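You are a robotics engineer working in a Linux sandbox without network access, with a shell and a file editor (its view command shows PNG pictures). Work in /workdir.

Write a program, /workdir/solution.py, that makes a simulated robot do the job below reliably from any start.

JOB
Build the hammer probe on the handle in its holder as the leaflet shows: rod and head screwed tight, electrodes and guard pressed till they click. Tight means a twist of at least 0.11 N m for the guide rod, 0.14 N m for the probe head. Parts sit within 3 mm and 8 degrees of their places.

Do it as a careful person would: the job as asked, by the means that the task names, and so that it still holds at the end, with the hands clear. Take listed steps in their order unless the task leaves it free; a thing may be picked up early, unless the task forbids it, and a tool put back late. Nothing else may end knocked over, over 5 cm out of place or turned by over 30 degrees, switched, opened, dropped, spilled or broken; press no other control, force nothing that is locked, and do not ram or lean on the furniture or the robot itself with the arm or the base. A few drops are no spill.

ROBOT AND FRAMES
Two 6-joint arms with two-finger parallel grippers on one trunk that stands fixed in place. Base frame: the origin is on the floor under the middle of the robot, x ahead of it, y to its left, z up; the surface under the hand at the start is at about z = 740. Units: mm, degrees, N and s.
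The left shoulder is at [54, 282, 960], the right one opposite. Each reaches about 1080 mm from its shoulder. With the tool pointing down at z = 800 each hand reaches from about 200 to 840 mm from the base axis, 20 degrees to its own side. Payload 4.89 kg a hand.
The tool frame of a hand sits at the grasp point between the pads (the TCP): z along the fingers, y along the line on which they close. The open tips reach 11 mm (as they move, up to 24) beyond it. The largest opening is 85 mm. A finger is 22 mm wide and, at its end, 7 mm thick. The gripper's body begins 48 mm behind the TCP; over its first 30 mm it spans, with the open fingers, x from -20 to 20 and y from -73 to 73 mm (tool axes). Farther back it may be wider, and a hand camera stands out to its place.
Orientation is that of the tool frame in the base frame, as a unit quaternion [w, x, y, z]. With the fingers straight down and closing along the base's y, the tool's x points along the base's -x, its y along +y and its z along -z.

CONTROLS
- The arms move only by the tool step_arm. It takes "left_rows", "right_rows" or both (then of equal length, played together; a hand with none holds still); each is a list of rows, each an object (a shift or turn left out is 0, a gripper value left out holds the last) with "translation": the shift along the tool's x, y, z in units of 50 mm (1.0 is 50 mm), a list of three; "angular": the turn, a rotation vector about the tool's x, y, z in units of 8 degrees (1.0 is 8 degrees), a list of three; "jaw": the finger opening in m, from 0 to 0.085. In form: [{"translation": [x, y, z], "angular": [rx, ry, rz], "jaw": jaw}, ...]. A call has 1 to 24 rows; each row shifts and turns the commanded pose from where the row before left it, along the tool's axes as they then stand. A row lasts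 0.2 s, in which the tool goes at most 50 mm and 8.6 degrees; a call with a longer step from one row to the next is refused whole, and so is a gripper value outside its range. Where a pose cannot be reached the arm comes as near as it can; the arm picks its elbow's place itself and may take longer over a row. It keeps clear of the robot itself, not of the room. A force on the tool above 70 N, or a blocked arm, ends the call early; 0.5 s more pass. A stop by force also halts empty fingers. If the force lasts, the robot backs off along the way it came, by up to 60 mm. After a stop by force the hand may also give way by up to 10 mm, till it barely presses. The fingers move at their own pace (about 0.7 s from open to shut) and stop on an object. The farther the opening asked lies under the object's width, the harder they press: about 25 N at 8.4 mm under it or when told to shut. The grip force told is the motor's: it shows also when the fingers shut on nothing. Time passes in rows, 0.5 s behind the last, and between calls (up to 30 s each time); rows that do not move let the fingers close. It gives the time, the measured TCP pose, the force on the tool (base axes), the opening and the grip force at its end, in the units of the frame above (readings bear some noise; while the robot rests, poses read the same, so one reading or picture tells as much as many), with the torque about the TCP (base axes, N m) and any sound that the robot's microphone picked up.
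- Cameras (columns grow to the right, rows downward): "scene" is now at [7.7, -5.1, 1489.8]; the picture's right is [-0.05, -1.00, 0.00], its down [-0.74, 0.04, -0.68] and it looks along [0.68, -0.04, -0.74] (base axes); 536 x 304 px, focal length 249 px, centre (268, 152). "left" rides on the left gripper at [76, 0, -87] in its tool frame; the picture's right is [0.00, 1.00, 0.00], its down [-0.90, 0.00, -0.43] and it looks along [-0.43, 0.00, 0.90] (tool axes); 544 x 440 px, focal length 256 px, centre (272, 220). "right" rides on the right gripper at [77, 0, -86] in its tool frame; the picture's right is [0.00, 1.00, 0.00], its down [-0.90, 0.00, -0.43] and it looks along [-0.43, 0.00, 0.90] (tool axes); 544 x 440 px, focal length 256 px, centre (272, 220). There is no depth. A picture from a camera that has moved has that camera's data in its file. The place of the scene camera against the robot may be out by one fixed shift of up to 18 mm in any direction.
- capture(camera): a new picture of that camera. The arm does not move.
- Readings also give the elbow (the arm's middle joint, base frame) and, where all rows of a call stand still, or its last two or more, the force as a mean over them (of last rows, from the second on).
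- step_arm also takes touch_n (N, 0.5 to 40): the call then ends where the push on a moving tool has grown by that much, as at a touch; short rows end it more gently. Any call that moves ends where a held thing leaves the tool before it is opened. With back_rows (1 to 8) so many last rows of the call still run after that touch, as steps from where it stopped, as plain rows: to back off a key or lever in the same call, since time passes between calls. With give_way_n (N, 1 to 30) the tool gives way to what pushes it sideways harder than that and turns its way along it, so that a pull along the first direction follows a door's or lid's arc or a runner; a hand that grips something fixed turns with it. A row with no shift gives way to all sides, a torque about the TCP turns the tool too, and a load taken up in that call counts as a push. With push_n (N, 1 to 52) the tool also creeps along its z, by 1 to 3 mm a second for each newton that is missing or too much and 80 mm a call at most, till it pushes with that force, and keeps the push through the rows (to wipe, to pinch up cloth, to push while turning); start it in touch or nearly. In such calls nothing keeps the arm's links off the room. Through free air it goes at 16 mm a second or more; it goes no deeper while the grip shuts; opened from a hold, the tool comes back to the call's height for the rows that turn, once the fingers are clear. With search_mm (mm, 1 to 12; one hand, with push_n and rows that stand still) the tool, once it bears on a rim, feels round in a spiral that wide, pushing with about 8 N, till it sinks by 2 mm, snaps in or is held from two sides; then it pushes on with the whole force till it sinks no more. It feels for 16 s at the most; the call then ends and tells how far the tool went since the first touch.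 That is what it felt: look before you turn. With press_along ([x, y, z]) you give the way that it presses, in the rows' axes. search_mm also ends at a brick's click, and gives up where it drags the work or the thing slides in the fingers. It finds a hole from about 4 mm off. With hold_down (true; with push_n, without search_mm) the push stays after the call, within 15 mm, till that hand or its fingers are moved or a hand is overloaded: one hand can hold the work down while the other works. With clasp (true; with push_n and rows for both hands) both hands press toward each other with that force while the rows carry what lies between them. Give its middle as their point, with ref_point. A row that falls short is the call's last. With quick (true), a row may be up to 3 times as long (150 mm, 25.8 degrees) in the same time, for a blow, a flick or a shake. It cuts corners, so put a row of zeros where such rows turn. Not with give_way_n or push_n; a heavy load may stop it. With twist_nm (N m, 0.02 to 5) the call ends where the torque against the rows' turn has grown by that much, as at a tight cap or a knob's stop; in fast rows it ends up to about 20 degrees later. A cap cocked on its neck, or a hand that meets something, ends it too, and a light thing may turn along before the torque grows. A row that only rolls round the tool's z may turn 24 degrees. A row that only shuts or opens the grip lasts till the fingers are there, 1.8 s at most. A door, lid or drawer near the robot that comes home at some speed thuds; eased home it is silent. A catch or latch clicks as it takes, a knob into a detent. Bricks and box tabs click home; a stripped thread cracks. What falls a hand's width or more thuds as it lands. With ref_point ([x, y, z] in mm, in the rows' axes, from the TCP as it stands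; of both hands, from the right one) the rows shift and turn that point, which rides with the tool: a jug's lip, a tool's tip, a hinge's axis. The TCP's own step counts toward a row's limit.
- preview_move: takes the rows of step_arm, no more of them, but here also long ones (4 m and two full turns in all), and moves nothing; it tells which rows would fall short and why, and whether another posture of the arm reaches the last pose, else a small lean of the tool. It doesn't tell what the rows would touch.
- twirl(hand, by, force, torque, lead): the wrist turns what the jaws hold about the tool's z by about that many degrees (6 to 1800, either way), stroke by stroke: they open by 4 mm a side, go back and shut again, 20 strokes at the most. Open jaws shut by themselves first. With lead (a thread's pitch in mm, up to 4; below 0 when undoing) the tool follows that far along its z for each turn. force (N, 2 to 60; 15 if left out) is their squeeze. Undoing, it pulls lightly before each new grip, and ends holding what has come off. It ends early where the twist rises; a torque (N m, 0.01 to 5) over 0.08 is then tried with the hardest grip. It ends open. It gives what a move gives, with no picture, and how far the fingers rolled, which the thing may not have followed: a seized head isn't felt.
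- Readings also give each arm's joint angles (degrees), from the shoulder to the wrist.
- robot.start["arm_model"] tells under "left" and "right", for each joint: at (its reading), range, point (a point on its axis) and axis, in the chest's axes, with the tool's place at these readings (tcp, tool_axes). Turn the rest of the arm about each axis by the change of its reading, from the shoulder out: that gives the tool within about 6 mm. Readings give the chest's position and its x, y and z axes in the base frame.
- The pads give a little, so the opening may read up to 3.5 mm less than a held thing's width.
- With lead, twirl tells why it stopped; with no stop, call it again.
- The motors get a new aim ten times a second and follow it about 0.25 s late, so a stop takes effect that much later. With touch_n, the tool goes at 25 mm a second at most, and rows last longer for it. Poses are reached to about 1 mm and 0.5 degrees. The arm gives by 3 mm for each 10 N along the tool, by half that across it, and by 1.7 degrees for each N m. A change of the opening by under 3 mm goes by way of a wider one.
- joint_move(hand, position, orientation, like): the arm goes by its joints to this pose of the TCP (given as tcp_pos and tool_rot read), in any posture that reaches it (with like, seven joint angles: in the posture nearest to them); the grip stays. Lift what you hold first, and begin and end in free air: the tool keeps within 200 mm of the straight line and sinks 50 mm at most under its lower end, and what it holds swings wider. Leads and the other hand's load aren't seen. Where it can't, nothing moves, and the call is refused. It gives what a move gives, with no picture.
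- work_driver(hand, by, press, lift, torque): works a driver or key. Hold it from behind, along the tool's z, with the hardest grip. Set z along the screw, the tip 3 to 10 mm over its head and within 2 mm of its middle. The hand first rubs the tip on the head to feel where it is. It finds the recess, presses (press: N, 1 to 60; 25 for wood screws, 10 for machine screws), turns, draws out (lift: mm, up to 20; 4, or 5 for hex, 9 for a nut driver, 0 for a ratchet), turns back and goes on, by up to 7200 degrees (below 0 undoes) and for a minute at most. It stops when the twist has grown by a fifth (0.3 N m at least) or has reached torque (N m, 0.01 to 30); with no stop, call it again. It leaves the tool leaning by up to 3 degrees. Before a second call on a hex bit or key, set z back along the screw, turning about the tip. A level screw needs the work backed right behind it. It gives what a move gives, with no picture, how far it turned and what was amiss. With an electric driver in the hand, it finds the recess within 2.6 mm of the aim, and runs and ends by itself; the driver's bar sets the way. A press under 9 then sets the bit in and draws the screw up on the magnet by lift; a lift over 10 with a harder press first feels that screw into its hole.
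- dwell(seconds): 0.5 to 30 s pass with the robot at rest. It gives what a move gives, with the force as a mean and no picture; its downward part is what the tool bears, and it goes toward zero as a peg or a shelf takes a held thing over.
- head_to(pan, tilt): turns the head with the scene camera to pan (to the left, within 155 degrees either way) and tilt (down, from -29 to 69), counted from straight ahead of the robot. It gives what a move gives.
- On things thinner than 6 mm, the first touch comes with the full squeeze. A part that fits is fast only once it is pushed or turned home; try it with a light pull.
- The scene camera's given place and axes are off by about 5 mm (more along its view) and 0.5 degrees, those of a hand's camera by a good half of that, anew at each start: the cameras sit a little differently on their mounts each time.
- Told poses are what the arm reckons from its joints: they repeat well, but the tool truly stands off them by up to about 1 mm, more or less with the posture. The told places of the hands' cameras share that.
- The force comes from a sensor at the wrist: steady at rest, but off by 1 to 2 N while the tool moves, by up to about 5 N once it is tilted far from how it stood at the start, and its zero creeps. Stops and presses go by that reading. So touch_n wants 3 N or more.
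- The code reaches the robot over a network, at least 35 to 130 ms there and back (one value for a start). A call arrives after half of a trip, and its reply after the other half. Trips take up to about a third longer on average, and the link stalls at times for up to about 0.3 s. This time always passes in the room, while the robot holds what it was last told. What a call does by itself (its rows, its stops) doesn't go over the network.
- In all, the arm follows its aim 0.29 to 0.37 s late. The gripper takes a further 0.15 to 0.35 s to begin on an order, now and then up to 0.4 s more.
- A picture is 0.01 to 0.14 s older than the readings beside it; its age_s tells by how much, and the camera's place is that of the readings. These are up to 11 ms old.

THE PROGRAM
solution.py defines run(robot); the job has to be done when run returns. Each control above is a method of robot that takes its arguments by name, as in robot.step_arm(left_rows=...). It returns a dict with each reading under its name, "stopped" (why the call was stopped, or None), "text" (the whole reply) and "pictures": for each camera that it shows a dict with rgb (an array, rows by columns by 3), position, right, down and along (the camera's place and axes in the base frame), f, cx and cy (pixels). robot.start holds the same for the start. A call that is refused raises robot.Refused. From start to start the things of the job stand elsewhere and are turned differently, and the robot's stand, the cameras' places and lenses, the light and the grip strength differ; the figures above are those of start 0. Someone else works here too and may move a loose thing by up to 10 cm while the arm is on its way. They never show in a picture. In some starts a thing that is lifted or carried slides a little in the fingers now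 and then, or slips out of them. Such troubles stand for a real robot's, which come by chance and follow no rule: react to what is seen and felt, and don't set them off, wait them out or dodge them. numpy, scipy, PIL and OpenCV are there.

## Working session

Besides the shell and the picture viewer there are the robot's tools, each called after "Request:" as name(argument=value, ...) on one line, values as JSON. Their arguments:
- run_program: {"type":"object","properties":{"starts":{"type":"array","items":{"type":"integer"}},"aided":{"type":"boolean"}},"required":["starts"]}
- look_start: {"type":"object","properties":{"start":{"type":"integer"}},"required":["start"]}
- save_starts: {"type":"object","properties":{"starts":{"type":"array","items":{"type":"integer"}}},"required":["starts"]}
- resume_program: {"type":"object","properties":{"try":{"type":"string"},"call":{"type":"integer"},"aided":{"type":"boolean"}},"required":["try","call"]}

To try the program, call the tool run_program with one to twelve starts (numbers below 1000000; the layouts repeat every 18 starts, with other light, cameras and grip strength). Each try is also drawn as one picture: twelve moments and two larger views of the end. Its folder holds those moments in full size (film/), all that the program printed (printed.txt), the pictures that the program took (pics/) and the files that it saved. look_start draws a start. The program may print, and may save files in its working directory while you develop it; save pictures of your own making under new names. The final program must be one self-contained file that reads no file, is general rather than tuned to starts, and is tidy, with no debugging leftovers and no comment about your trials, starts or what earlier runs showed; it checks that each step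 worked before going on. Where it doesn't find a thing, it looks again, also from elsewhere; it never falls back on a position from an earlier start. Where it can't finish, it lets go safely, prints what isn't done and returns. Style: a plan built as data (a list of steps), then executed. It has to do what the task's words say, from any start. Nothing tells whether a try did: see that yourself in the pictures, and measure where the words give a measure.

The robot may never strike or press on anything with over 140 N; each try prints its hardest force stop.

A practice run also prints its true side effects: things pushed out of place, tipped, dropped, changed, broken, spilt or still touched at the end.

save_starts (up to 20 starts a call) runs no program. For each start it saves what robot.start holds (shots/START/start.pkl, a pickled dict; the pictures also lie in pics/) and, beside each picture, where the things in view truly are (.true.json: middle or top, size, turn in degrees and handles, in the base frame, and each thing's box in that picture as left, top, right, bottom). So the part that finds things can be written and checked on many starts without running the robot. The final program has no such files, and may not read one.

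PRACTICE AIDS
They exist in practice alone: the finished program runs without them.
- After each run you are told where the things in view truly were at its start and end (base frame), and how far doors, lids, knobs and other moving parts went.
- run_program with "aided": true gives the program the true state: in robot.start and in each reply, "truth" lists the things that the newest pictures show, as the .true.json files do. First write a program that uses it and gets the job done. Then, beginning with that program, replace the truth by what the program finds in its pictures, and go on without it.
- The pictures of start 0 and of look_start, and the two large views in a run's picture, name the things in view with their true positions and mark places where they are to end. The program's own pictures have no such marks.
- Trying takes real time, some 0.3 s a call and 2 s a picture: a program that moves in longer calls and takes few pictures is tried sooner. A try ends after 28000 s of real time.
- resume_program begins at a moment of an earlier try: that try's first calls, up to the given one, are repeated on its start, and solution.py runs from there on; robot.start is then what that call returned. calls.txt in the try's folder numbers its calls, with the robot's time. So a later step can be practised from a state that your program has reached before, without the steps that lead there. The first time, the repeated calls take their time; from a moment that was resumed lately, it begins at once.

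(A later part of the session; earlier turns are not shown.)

View /tmp/m.png

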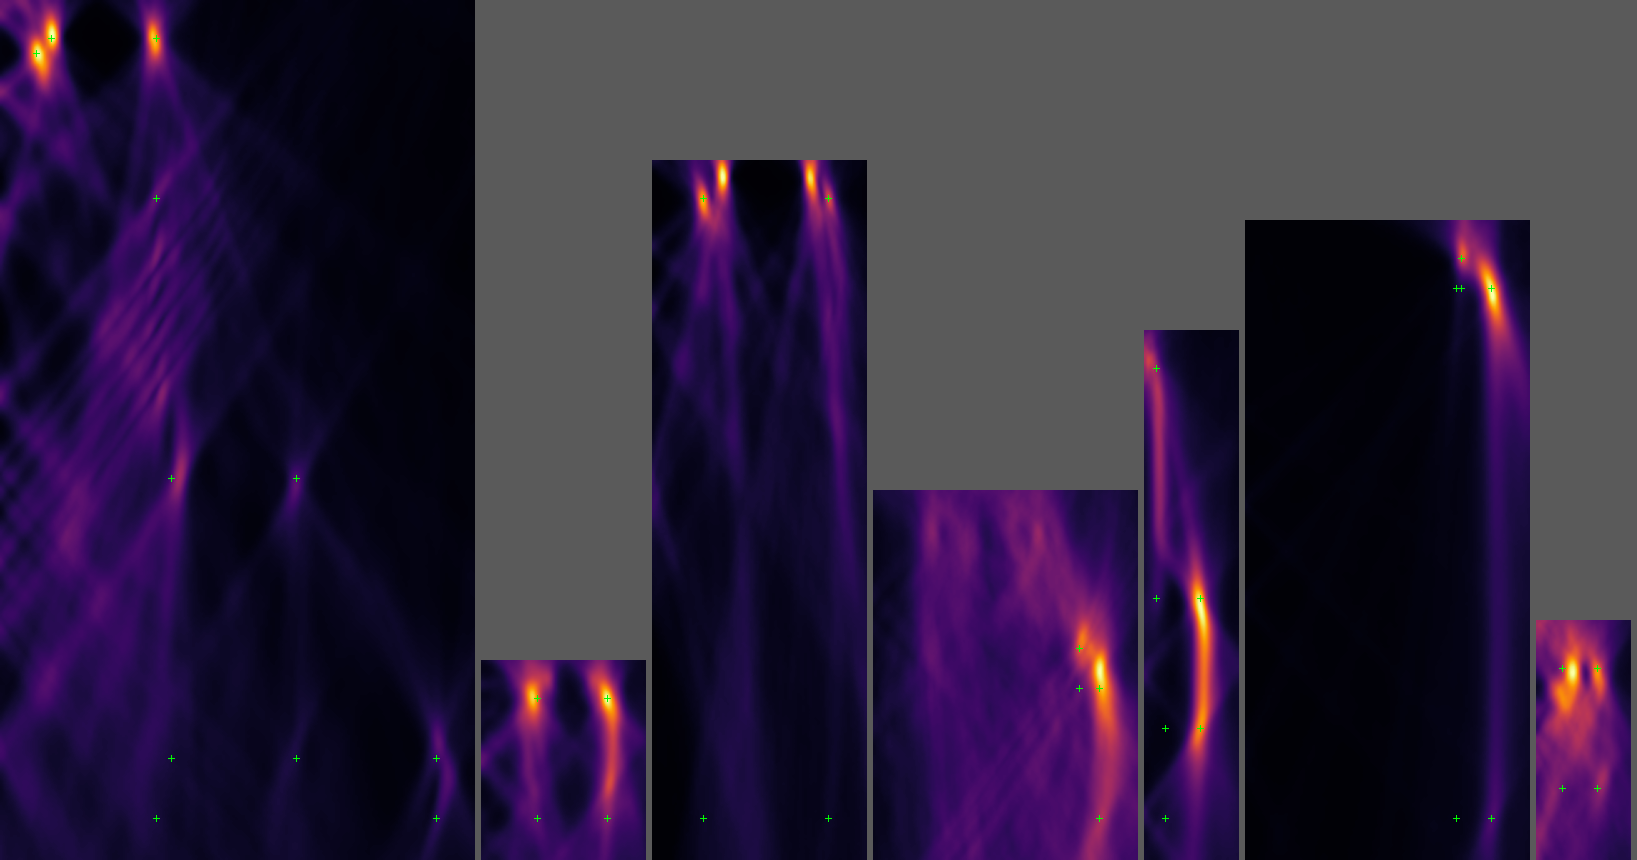

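```bash
cd /workdir && ls -la . src dev && cat src/00_base.py src/10_kit.py
```

```text
.:
total 72
drwxr-xr-x  8 agent agent  4096 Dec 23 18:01 .
drwxr-xr-x 22 root  root   4096 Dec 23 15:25 ..
drwxr-xr-x  2 agent agent  4096 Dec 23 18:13 dev
drwxr-xr-x  2 agent agent  4096 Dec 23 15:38 pics
drwxr-xr-x 31 agent agent  4096 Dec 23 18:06 runs
drwxr-xr-x 20 agent agent  4096 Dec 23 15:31 shots
-rw-r--r--  1 agent agent 29298 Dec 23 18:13 solution.py
drwxr-xr-x  2 agent agent  4096 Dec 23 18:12 src
drwxr-xr-x  3 agent agent  4096 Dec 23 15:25 start0

dev:
total 128
drwxr-xr-x 2 agent agent  4096 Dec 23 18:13 .
drwxr-xr-x 8 agent agent  4096 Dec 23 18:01 ..
-rw-r--r-- 1 agent agent  3546 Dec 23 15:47 base.py
-rw-r--r-- 1 agent agent   257 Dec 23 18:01 build.py
-rw-r--r-- 1 agent agent  2557 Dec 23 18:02 collect1.py
-rw-r--r-- 1 agent agent  1637 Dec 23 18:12 data.py
-rw-r--r-- 1 agent agent   409 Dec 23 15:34 e1.py
-rw-r--r-- 1 agent agent  3021 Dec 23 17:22 e10.py
-rw-r--r-- 1 agent agent  4030 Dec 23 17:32 e11.py
-rw-r--r-- 1 agent agent  3266 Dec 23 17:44 e12.py
-rw-r--r-- 1 agent agent  1333 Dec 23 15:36 e2.py
-rw-r--r-- 1 agent agent  1525 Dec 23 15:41 e3.py
-rw-r--r-- 1 agent agent  1137 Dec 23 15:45 e4.py
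-rw-r--r-- 1 agent agent   650 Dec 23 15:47 e5.py
-rw-r--r-- 1 agent agent  1053 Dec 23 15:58 e6.py
-rw-r--r-- 1 agent agent   994 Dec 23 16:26 e7.py
-rw-r--r-- 1 agent agent  1026 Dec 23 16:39 e8.py
-rw-r--r-- 1 agent agent  1165 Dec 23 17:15 e9.py
-rw-r--r-- 1 agent agent  1818 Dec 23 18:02 fake.py
-rw-r--r-- 1 agent agent   634 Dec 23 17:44 list.py
-rw-r--r-- 1 agent agent   596 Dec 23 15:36 mont.py
-rw-r--r-- 1 agent agent 29298 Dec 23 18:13 sol.py
-rw-r--r-- 1 agent agent   753 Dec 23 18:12 t_cal.py
-rw-r--r-- 1 agent agent  3208 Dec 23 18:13 t_dims.py
-rw-r--r-- 1 agent agent  1133 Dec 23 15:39 zoom.py

src:
total 40
drwxr-xr-x 2 agent agent  4096 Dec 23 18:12 .
drwxr-xr-x 8 agent agent  4096 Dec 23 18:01 ..
-rw-r--r-- 1 agent agent  3086 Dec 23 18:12 00_base.py
-rw-r--r-- 1 agent agent  3775 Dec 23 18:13 10_kit.py
-rw-r--r-- 1 agent agent  8022 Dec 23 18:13 20_vision.py
-rw-r--r-- 1 agent agent 11498 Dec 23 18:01 30_arm.py
-rw-r--r-- 1 agent agent  2919 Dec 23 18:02 40_cell.py
"""Build the hammer probe on the handle in its holder, as the leaflet shows.

The hand cameras find the parts by fitting edge models to their pictures, every move is checked
against a model of the work place, and every joint is checked by touch, sound and sight.
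Units are mm, degrees, N and N m. Poses are 4 x 4 matrices, in the base frame unless said otherwise.
"""
import itertools
from dataclasses import dataclass
from functools import cache, partial

import cv2
import numpy as np
from numpy.linalg import inv, norm
from scipy import ndimage
from scipy.spatial.distance import cdist
from scipy.spatial.transform import Rotation


class Failed(Exception):
    """Something did not work; another try may mend it."""


# ---------------------------------------------------------------------------------------- geometry

X, Y, Z = np.eye(3)


def unit(vectors):
    return vectors / np.maximum(norm(vectors, axis=-1, keepdims=True), 1e-9)


def angle(a, b):
    return np.degrees(np.arccos(np.clip(np.sum(unit(a) * unit(b), axis=-1), -1, 1)))


def shift(vector):
    pose = np.eye(4)
    pose[:3, 3] = vector
    return pose


def turn(rotvec):
    pose = np.eye(4)
    pose[:3, :3] = cv2.Rodrigues(np.radians(np.asarray(rotvec, float)))[0]
    return pose


def rotvec_of(poses):
    return Rotation.from_matrix(poses[..., :3, :3]).as_rotvec(degrees=True)


def apply(pose, points):
    return points @ pose[:3, :3].T + pose[:3, 3]


def about(point, rotvec):
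    """The motion that turns about an axis through the point."""
    return shift(point) @ turn(rotvec) @ shift(-point)


def blend(start, end, count):
    """count + 1 poses along the straight way from start to end."""
    rotvec, way = rotvec_of(inv(start) @ end), end[:3, 3] - start[:3, 3]
    return np.array([shift(way * s) @ start @ turn(rotvec * s) for s in np.linspace(0, 1, count + 1)])


DOWN = turn(180 * Y)


def pointing(yaw, lean):
    """A tool that points down, leant towards the heading yaw, with its camera on the low side."""
    return turn(yaw * Z) @ turn(-lean * Y) @ DOWN


class Solids:
    """Boxes and cylinders, each given as (pose of its middle, half sizes, is it round)."""

    def __init__(self, items):
        into = np.array([inv(pose) for pose, _, _ in items], np.float32)
        self.axes, self.offsets = into[:, :3, :3].transpose(1, 2, 0), into[:, :3, 3].T
        self.half = np.array([half for _, half, _ in items], np.float32).T
        self.round = np.array([is_round for _, _, is_round in items])

    def distance(self, points):
        """The signed distance from each point to the nearest solid."""
        points = points.astype(np.float32)
        x, y, z = (np.abs(points @ self.axes[k] + self.offsets[k]) for k in range(3))
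        x, y = np.where(self.round, np.sqrt(x * x + y * y), x), np.where(self.round, 0, y)
        x, y, z = x - self.half[0], y - self.half[1], z - self.half[2]
        outside = np.sqrt(np.maximum(x, 0) ** 2 + np.maximum(y, 0) ** 2 + np.maximum(z, 0) ** 2)
        return (outside + np.minimum(np.maximum(np.maximum(x, y), z), 0)).min(axis=-1)


# ----------------------------------------------------------------------------------------- the kit

@dataclass(frozen=True)
class Shape:
    """A turned part. Its frame has z along its axis, from its foot to its top as it is mounted."""
    name: str
    tubes: tuple          # (x offset, z from, z to, radius, bore radius)
    rings: tuple = ()     # further circles that show: (x offset, z, radius)
    colour: str = 'steel'
    grips: tuple = ()     # (height on the axis, depth of that point behind the finger tips, width)
    squeeze: float = 10   # how far under the width the fingers are told to go
    reversible: bool = False

    @property
    def height(self):
        return max(tube[2] for tube in self.tubes)

    @property
    def radius(self):
        return max(tube[3] for tube in self.tubes)


HOLDER = Shape('holder', ((0, 0, 6, 44, 0), (0, 6, 34, 30, 17.5)))
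HANDLE = Shape('handle', ((0, 0, 62, 16, 0), (0, 62, 78, 16, 0)), ((0, 78, 5.5), (0, 76.5, 4)))
ROD = Shape('guide rod', ((0, 0, 10, 4, 0), (0, 10, 23, 11, 0), (0, 23, 122, 5, 0), (0, 122, 134, 4, 0)),
            grips=((100, 16, 10), (69, 6, 10)))
BUFFER = Shape('buffer', ((0, 0, 12, 13, 6),), colour='red', grips=((6, 3.5, 26),), squeeze=4, reversible=True)
WEIGHT = Shape('slide weight', ((0, 0, 62, 18, 5.5),), grips=((45, 10, 36), (31, 10, 36)), reversible=True)
HEAD = Shape('probe head', ((0, 0, 13, 23, 0), (0, 13, 17, 21, 0), (12.5, 17, 29, 6.5, 3), (-12.5, 17, 29, 6.5, 3)),
             colour='yellow', grips=((7, 4, 46),))
ELECTRODE = Shape('electrode', ((0, 0, 9, 2.5, 0), (0, 9, 22, 6, 0), (0, 22, 45, 1.6, 0)), colour='black',
                  grips=((17.5, 4.5, 12), (22, 4.5, 12)))
GUARD = Shape('guard', ((0, 0, 53, 25, 21.5), (0, 53, 56, 22, 0)), colour='orange', grips=((38, 10, 50),))

# Boxes in the board's frame, whose origin lies on the board's top under the handle: (middle, half sizes).
BOARD = ((-30, 0, -4.5), (170, 317, 4.5))
TABLE = ((0, 0, -109), (900, 900, 100))
FITTINGS = (((-63, -220, 6), (40, 15, 6)), ((-121, 181, 13), (20, 5, 13)), ((-121, 123, 13), (20, 5, 13)))
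# Other people's things lie beyond the board's ends, and the leaflet stands behind it.
KEEP_OUT = (((0, 525, 0), (300, 200, 30)), ((0, -525, 0), (300, 200, 30)),
            ((0, 560, 0), (300, 200, 85)), ((0, -560, 0), (300, 200, 85)),
            ((415, 0, 0), (200, 350, 60)), ((435, 0, 0), (200, 350, 140)), ((455, 0, 0), (200, 350, 270)))


@dataclass(eq=False)
class Body:
    shape: Shape
    pose: np.ndarray

    @property
    def axis(self):
        return self.pose[:3, 2]

    @property
    def middle(self):
        return self.at(self.shape.height / 2)

    def at(self, height):
        return self.pose[:3, 3] + height * self.axis

    def solids(self):
        return [(self.pose @ shift((x, 0, (low + high) / 2)), (radius, radius, (high - low) / 2), True)
                for x, low, high, radius, _ in self.shape.tubes]

    def balls(self):
        """Balls (x, y, z, radius) that stand for the body while it is carried."""
        return np.array([(*apply(self.pose, np.array([x, 0, z])), radius)
                         for x, low, high, radius, _ in self.shape.tubes
                         for z in np.linspace(low, high, 3 + int((high - low) / max(radius, 4)))[1:-1]])


def joined(*pieces):
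    """One shape out of several, each given as (shape, x offset, height of its foot)."""
    tubes = [(x + dx, low + dz, high + dz, *radii) for shape, dx, dz in pieces for x, low, high, *radii in shape.tubes]
    rings = [(x + dx, z + dz, radius) for shape, dx, dz in pieces for x, z, radius in shape.rings]
    return Shape('probe', tuple(tubes), tuple(rings))


def boxes(frame, items):
    return [(frame @ shift(middle), half, False) for middle, half in items]
```

```bash
cd /workdir && cat src/20_vision.py src/30_arm.py
```

```text
# ------------------------------------------------------------------------------------------ vision

RAY_STEPS = np.geomspace(0.8, 260, 44)


@cache
def circles(shape):
    """Points and tangents on all circles of the shape."""
    found = {(x, z, r) for x, low, high, *radii in shape.tubes for z in (low, high) for r in radii if r}
    points, tangents = [], []
    for x, z, r in sorted(found.union(shape.rings)):
        turns = np.linspace(0, 2 * np.pi, int(np.clip(2.5 * r, 10, 56)), endpoint=False)[:, None]
        points.append(x * X + z * Z + r * (np.cos(turns) * X + np.sin(turns) * Y))
        tangents.append(np.cos(turns) * Y - np.sin(turns) * X)
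    return np.concatenate(points), np.concatenate(tangents)


def outline(shape, eye):
    """Points and tangents on the shape's edges and flanks that can be seen from the eye."""
    points, tangents = ([part] for part in circles(shape))
    for x, low, high, radius, _ in shape.tubes:
        heading = np.arctan2(eye[1], eye[0] - x)
        spread = np.arccos(radius / max(np.hypot(eye[1], eye[0] - x), radius))
        seen_length = (high - low) * np.sin(np.radians(angle(eye - low * Z, Z)))
        heights = np.linspace(low, high, 2 + int(seen_length / 2.2))[1:-1, None]
        for side in (heading - spread, heading + spread):
            points.append(x * X + heights * Z + radius * (np.cos(side) * X + np.sin(side) * Y))
            tangents.append(np.ones_like(heights) * Z)
    points, tangents = np.concatenate(points), np.concatenate(tangents)
    steps = RAY_STEPS[RAY_STEPS < shape.height + 2 * shape.radius]
    px, py, pz = (points[:, None] + steps[:, None] * unit(eye - points)[:, None]).astype(np.float32).transpose(2, 0, 1)
    hidden = np.zeros(px.shape, bool)
    for x, low, high, radius, bore in shape.tubes:
        out = (px - x) ** 2 + py ** 2
        hidden |= (pz > low + 0.05) & (pz < high - 0.05) & (out < (radius - 0.15) ** 2) & (out > 1.03 * bore ** 2)
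    seen = ~hidden.any(axis=1)
    return points[seen], tangents[seen]


class View:
    """A picture from a hand's camera."""

    def __init__(self, picture, arm, balls):
        self.arm, self.tool = arm, arm.pose
        self.told = shift(picture['position'])
        self.told[:3, :3] = np.transpose([picture['right'], picture['down'], picture['along']])
        self.focal, self.centre = picture['f'], np.array([picture['cx'], picture['cy']]) - 0.5
        self.rgb = cv2.GaussianBlur(picture['rgb'].astype(np.float32), (0, 0), 0.6)
        mix = np.float32([[0.35, 0.45, 0.2], [1, -1, 0], [0.4, 0.4, -0.8]])
        self.image = cv2.transform(self.rgb, mix) * np.float32(140 / np.median(self.rgb[:250, :, 1]))
        places = apply(inv(self.pose), balls[:, :3])
        ranges = norm(places, axis=1)
        widths = np.arcsin(np.minimum((balls[:, 3] + 1) / ranges, 1))
        shown = (ranges > balls[:, 3] + 10) & (np.radians(angle(places, Z)) - widths < 1)
        self.screens = unit(places[shown]).T, np.cos(widths[shown]), ranges[shown]

    @property
    def pose(self):
        return self.told @ self.arm.mount

    @property
    def eye(self):
        return self.pose[:3, 3]

    def pixels(self, points):
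        """Where points of the camera's frame lie in the picture."""
        return self.centre + self.focal * points[..., :2] / np.maximum(points[..., 2:], 1)

    def sees(self, points):
        """Which points of the camera's frame are in the picture and not behind the robot."""
        ways, widths, ranges = self.screens
        behind = (unit(points) @ ways > widths) & (norm(points, axis=1, keepdims=True) > ranges)
        return (np.abs(self.pixels(points) - self.centre) < self.centre - 3).all(axis=1) & ~behind.any(axis=1)

    def sample(self, image, pixels, method=cv2.INTER_LINEAR):
        return cv2.remap(image, pixels.astype(np.float32), None, method, borderMode=cv2.BORDER_REPLICATE)

    def edges(self, pixels, normals, reach):
        """How far along its normal the likeliest edge lies from each pixel, and how clear it is (0 to 1)."""
        steps = np.arange(-reach - 1, reach + 1.1, 0.5)
        centres = pixels[:, None] + steps[:, None] * normals[:, None]
        sideways = normals[:, None, ::-1] * (1, -1)
        before, middle, after = (self.sample(self.image, centres + s * sideways, cv2.INTER_CUBIC) for s in (-1, 0, 1))
        profile = (before + middle + after) / 3
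        across = norm(profile[:, 2:] - profile[:, :-2], axis=2)
        along = norm(after - before, axis=2)[:, 2:-2] / 2
        left, peak, right = across[:, :-2], across[:, 1:-1], across[:, 2:]
        strength = np.where((peak >= left) & (peak > right), np.maximum(peak - 1.5 * along - 1, 0), 0)
        clear = strength / (strength + 5)
        pick = np.arange(len(pixels)), np.argmax(np.sqrt(clear * np.sqrt(peak)) * np.exp(-(steps[2:-2] / reach) ** 2), axis=1)
        fine = 0.25 * (left[pick] - right[pick]) / np.minimum(left[pick] - 2 * peak[pick] + right[pick], -1e-3)
        return steps[2:-2][pick[1]] + np.clip(fine, -0.25, 0.25), clear[pick]


def match(view, model, pose, reach):
    """Pair the edges of a model, at a pose in the camera's frame, with those of the picture."""
    points, tangents = model(inv(pose)[:3, 3])
    seen = view.sees(apply(pose, points))
    points, tangents = points[seen], tangents[seen]
    if not len(points):
        return points, np.zeros((0, 2)), np.zeros(0), np.zeros(0)
    pixels = view.pixels(apply(pose, points))
    normals = unit(view.pixels(apply(pose, points + 0.1 * tangents)) - pixels)[:, ::-1] * (1, -1)
    return points, normals, *view.edges(pixels, normals, reach)


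def fit(views, model, place, spread, reaches):
    """Find the numbers x, near zero by their spread, for which a model's edges lie on those of the views.

    place(x, view) is the model's pose in the camera's frame. Gives x and the share of edges that were met.
    """
    spread = np.asarray(spread, float)
    x = np.zeros(len(spread))
    for reach in reaches:
        slopes, offsets, weights = [], [], []
        for view in views:
            pose = place(x, view)
            points, normals, offset, clear = match(view, model, pose, reach)
            pixels = view.pixels(apply(pose, points))
            moved = [view.pixels(apply(place(x + nudge, view), points)) for nudge in 0.05 * np.eye(len(x))]
            slopes.append(np.sum((moved - pixels) * normals, axis=2).T / 0.05)
            offsets.append(offset)
            weights.append(clear)
        slope, offset, clear = map(np.concatenate, (slopes, offsets, weights))
        step = np.zeros(len(x))
        for scale in reach * np.array([1, 0.6, 0.4, 0.3, 0.3]):
            weighted = slope.T * clear / (1 + ((offset - slope @ step) / scale) ** 2) ** 2 / 2
            step = np.linalg.solve(weighted @ slope + np.diag(spread ** -2), weighted @ offset - x / spread ** 2)
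        x += step
    return x, np.sum(clear * np.exp(-((offset - slope @ step) / 0.9) ** 2)) / (len(clear) + 10)


def motion(x):
    return shift(x[:3]) @ turn(x[3:6])


def refine(body, views, spread=(8, 8, 8, 15, 15, 15), reaches=(6, 4, 3, 2, 2)):
    """The body at the pose that the views show, and how well it fits. The spread is along and about
    its own axes."""
    middle = shift(Z * body.shape.height / 2)
    frames = {view: inv(view.pose) @ body.pose @ middle for view in views}
    back = inv(middle)
    x, score = fit(views, partial(outline, body.shape), lambda x, view: frames[view] @ motion(x) @ back, spread, reaches)
    return Body(body.shape, body.pose @ middle @ motion(x) @ back), score


def calibrate(arm, views, body):
    """Find where the arm's camera truly sits, from views of an upright body from several sides."""
    def place(x, view):
        return inv(view.pose @ motion(x)) @ shift(x[6:]) @ body.pose

    x, score = fit(views, partial(outline, body.shape), place, (3, 3, 3, 0.4, 0.4, 0.4, 4, 4, 4), (9, 7, 5, 3, 2, 2, 2))
    arm.mount = arm.mount @ motion(x)
    return Body(body.shape, shift(x[6:]) @ body.pose), score


# ---------------------------------------------------------------------------------------- the arms

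UPPER_ARM, FOREARM, WRIST_SIDE, WRIST_LINK, TOOL_LENGTH = 425, 392, 134, 100, 242
CAMERA = np.array([76.5, 0, -86.5])
OPEN = 85
TRAVEL_MARGIN = 12


def tip(gap):
    """How far the finger tips reach beyond the TCP at this opening."""
    return 11 + 0.922 * (np.sqrt(57.15 ** 2 - (gap / 2 - 4.9) ** 2) - 43)


def gripper_balls(gap):
    """Balls (x, y, z, radius) in the tool frame that stand for the gripper and its camera."""
    y, z = gap / 2, tip(gap)
    finger = [(x, y + dy, z, 0) for x in (-11, 0, 11) for dy in (0, 7)]
    finger += [(x, y + 3.5, z - dz, 3.5) for x in (-7.5, -2.5, 2.5, 7.5) for dz in (3.5, 9)]
    finger += [(x, y + 6.5, z - dz, 6.5) for x in (-5, 5) for dz in (15, 23, 31)]
    finger += [(x, y + dy, z - dz, 11) for x in (-7, 7) for dy, dz in ((12, 44), (24, 48))]
    finger += [(x, *place, 12) for x in (-8, 8) for place in ((y / 2 + 40, z / 2 - 60), (y / 4 + 46, -72), (30, -62))]
    body = [(0, y, z, 21) for y in (-21, 0, 21) for z in (-69, -86)]
    body += [(0, 0, z, 39) for z in (-118, -145, -175, -205)]
    body += [(-40, 0, -92, 17), (-40, 0, -108, 17), (52, 0, -108, 16), (81, 10, -98, 23), (81, -10, -98, 23)]
    return np.concatenate([finger, np.array(finger) * (1, -1, 1, 1), body])


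class Arm:
    """One arm. Its postures are rows of: heading, upper arm's tilt, elbow's bend, and the tool's
    pitch, side lean and roll against the arm's plane."""

    def __init__(self, cell, name):
        self.cell, self.name = cell, name
        self.side = 1 if name == 'left' else -1
        start = cell.readings
        self.shoulder = start['chest position'] + start['arm_model'][name]['point'][0] @ np.array(start['chest axes'])
        self.mount = np.eye(4)  # the camera's true place against its told one
        self.load = None        # the held body, with its pose in the tool frame

    def reading(self, key):
        return np.array(self.cell.readings[f'{self.name}_{key}'], float)

    @property
    def pose(self):
        pose = shift(self.reading('tcp_pos'))
        pose[:3, :3] = Rotation.from_quat(np.roll(self.reading('tool_rot'), -1)).as_matrix()
        return pose

    @property
    def gap(self):
        return float(self.reading('finger_gap'))

    @property
    def posture(self):
        return self.solve(self.pose)[0][0]

    # Kinematics

    def solve(self, poses):
        """The postures for the poses, and whether each keeps well inside the arm's limits."""
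        poses = np.reshape(poses, (-1, 4, 4))
        wrist = poses[:, :3, 3] - TOOL_LENGTH * poses[:, :3, 2] - self.shoulder
        far = np.maximum(norm(wrist[:, :2], axis=1), WRIST_SIDE + 1)
        heading = np.arctan2(wrist[:, 1], wrist[:, 0]) + self.side * np.arcsin(WRIST_SIDE / far)
        tool = Rotation.from_rotvec(np.outer(-heading, Z)).as_matrix() @ poses[:, :3, :3] @ DOWN[:3, :3]
        pitch = np.arctan2(tool[:, 0, 2], tool[:, 2, 2])
        lean = np.arcsin(np.clip(-tool[:, 1, 2], -1, 1))
        roll = np.arctan2(tool[:, 1, 0], tool[:, 1, 1])
        out = np.sqrt(far ** 2 - WRIST_SIDE ** 2) - WRIST_LINK * np.cos(pitch)
        up = wrist[:, 2] + WRIST_LINK * np.sin(pitch)
        bend = np.arccos(np.clip((out ** 2 + up ** 2 - UPPER_ARM ** 2 - FOREARM ** 2) / (2 * UPPER_ARM * FOREARM), -1, 1))
        tilt = np.arctan2(out, up) - np.arctan2(FOREARM * np.sin(bend), UPPER_ARM + FOREARM * np.cos(bend))
        postures = np.degrees(np.stack([heading, tilt, bend, pitch, lean, roll], axis=1))
        _, tilt, bend, pitch, lean, roll = postures.T
        return postures, ((bend > 22) & (bend < 150) & (np.abs(tilt) < 88) & (np.abs(tilt + bend - pitch - 100) < 155)
                          & (np.abs(lean) < 68) & (np.abs(roll) < 169))

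    def links(self, postures):
        """The tool poses for the postures, and the balls (x, y, z, radius) that stand for the arm."""
        heading, tilt, bend, pitch, lean, roll = np.radians(postures).T[:, :, None]
        ahead, inward = np.cos(heading) * X + np.sin(heading) * Y, self.side * (np.sin(heading) * X - np.cos(heading) * Y)
        elbow = self.shoulder + UPPER_ARM * (np.sin(tilt) * ahead + np.cos(tilt) * Z)
        end = elbow + FOREARM * (np.sin(tilt + bend) * ahead + np.cos(tilt + bend) * Z)
        knuckle, link = end + WRIST_SIDE * inward, np.cos(pitch) * ahead - np.sin(pitch) * Z
        wrist = knuckle + WRIST_LINK * link
        poses = np.tile(np.eye(4), (len(postures), 1, 1))
        poses[:, :3, :3] = (Rotation.from_rotvec(heading * Z) * Rotation.from_euler('YXZ', np.hstack([pitch, lean, roll]))
                            ).as_matrix() @ DOWN[:3, :3]
        poses[:, :3, 3] = wrist + TOOL_LENGTH * poses[:, :3, 2]
        chains = ((self.shoulder + 138 * inward, elbow + 138 * inward, 66, 6), (elbow, end, 52, 9),
                  (end - 20 * inward, knuckle + 20 * inward, 47, 5), (knuckle - 20 * link, wrist + 20 * link, 47, 4),
                  (wrist - 25 * poses[:, :3, 2], wrist, 47, 2))
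        balls = [np.insert(a + s * (b - a), 3, radius, axis=1)
                 for a, b, radius, count in chains for s in np.linspace(0, 1, count)]
        return poses, np.stack(balls, axis=1)

    def balls(self, postures, gap, load=None):
        """All balls of the arm, its gripper and a load, for each posture."""
        poses, arm = self.links(postures)
        hand = np.concatenate([gripper_balls(gap), load.balls()]) if load else gripper_balls(gap)
        placed = np.tile(hand, (len(poses), 1, 1))
        placed[..., :3] = hand[:, :3] @ poses[:, :3, :3].transpose(0, 2, 1) + poses[:, None, :3, 3]
        return np.concatenate([placed, arm], axis=1)

    def present_balls(self):
        return self.balls(self.posture[None], self.gap, self.load)[0]

    def clearance(self, postures, gap, solids, others=None, load=None):
        """The least distance over the postures to the solids and to the other arm's balls."""
        balls = self.balls(postures, gap, load).reshape(-1, 4)
        least = (solids.distance(balls[:, :3]) - balls[:, 3]).min()
        if others is not None:
            least = min(least, (cdist(balls[:, :3], others[:, :3]) - balls[:, 3:] - others[:, 3]).min())
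        return least

    def fits(self, poses, gap, solids, margin, others=None, load=None):
        """Whether the arm can go through the poses and keep the margin."""
        postures, reached = self.solve(poses)
        return (reached.all() and np.abs(np.diff(postures, axis=0)).max(initial=0) < 90
                and self.clearance(postures, gap, solids, others, load) >= margin)

    def effort(self, postures, start=None):
        """About how many rows it takes to get to the postures."""
        change = postures - (self.posture if start is None else start)
        return norm(change * (0.3, 0.25, 0.2, 0.13, 0.13, 0.12), axis=-1)

    # Motion

    def play(self, rows, **options):
        """Play the rows. Tells whether a touch or a twist that the options ask for ended them."""
        for first in range(0, len(rows), 24):
            stopped = self.cell.call('step_arm', **{f'{self.name}_rows': rows[first:first + 24]}, **options)
            if self.load and (self.gap < 2 or 'left the tool' in stopped):
                name, self.load = self.load.shape.name, None
                raise Failed(f'the {name} slipped out of the {self.name} hand')
            if 'asked' in stopped:
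                return True
            if stopped:
                raise Failed(f'the {self.name} arm was stopped: {stopped}')
        return False

    def follow(self, poses, rest=0, **options):
        steps = inv(poses[:-1]) @ poses[1:]
        rows = [{'translation': (step[:3, 3] / 50).tolist(), 'angular': (rotvec / 8).tolist()}
                for step, rotvec in zip(steps, rotvec_of(steps))]
        return self.play(rows + [{}] * rest, **options)

    def line(self, goal, step=15, **options):
        """Go straight to the goal, by so many mm a row."""
        start = self.pose
        length = max(norm(goal[:3, 3] - start[:3, 3]) / step, norm(rotvec_of(inv(start) @ goal)) / 6)
        return self.follow(blend(start, goal, int(length) + 1), **options)

    def set_gap(self, gap):
        if abs(gap - self.gap) > 2:
            self.play([{'jaw': float(np.clip(gap, 0, OPEN)) / 1000}])

    def travel(self, goal):
        """Go to the goal round everything that is known to be in the way."""
        for _ in range(2):
            for start, end in itertools.pairwise(self.route(self.solve(goal)[0][0])):
                share = np.linspace(0, 1, 40)[:, None]
                poses = self.links(start + share * (end - start))[0]
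                steps = inv(poses[:-1]) @ poses[1:]
                rows = np.maximum(norm(steps[:, :3, 3], axis=1) / (30 if self.load else 42), norm(rotvec_of(steps), axis=1) / 8)
                rows = np.append(0, np.cumsum(rows + 1e-6))
                marks = np.linspace(0, rows[-1], int(rows[-1]) + 2)
                marks = np.insert(marks, -1, 0.3 * marks[-2] + 0.7 * marks[-1])
                self.follow(self.links(start + np.interp(marks, rows, share[:, 0])[:, None] * (end - start))[0], rest=1)
            miss = inv(self.pose) @ goal
            if norm(miss[:3, 3]) < 4 and norm(rotvec_of(miss)) < 2:
                return
        raise Failed(f'the {self.name} arm did not get where it was sent')

    def route(self, end):
        """The shortest free way to the posture, over two postures in between at the most."""
        start, solids, others = self.posture, self.cell.solids(), self.cell.other(self).present_balls()
        room = [self.clearance(posture[None], self.gap, solids, others, self.load) for posture in (start, end)]
        stops, limits = [start, end], [min(TRAVEL_MARGIN, r - 1.5) for r in room]
        known = {}

        def free(i, j):
            if (i, j) not in known:
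                count = 3 + int(2.5 * self.effort(stops[j], stops[i]))
                way = np.linspace(stops[i], stops[j], count)
                limit = min(limits[k] if k < 2 else TRAVEL_MARGIN for k in (i, j))
                known[i, j] = all(self.clearance(way[k::3], self.gap, solids, others, self.load) >= limit for k in (1, 2, 0))
            return known[i, j]

        if free(0, 1):
            return stops
        random = self.cell.random
        for spread in (1, 2, 3):
            poses = self.links(start + random.choice((0, 0.5, 1), (24, 1)) * (end - start))[0]
            poses[:, :3, 3] += spread * random.uniform((-70, -50, 0), (20, 50, 110), (24, 3))
            postures, reached = self.solve(poses)
            stops += [p for p in postures[reached] if self.clearance(p[None], self.gap, solids, others, self.load) > TRAVEL_MARGIN]
            between = range(2, len(stops))
            ways = [(0, *via, 1) for count in (1, 2) for via in itertools.permutations(between, count)]
            table = np.array([self.effort(np.array(stops), stop) for stop in stops]) + 4
            for way in sorted(ways, key=lambda w: table[w[:-1], w[1:]].sum()):
                if free(0, way[1]) and free(way[-2], 1) and all(free(*pair) for pair in itertools.pairwise(way)):
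                    return [stops[k] for k in way]
        raise Failed(f'there is no free way for the {self.name} arm')

    def park(self):
        goal = shift(self.shoulder + (420, -40 * self.side, 70)) @ DOWN
        if norm(goal[:3, 3] - self.pose[:3, 3]) > 20:
            self.travel(goal)
```

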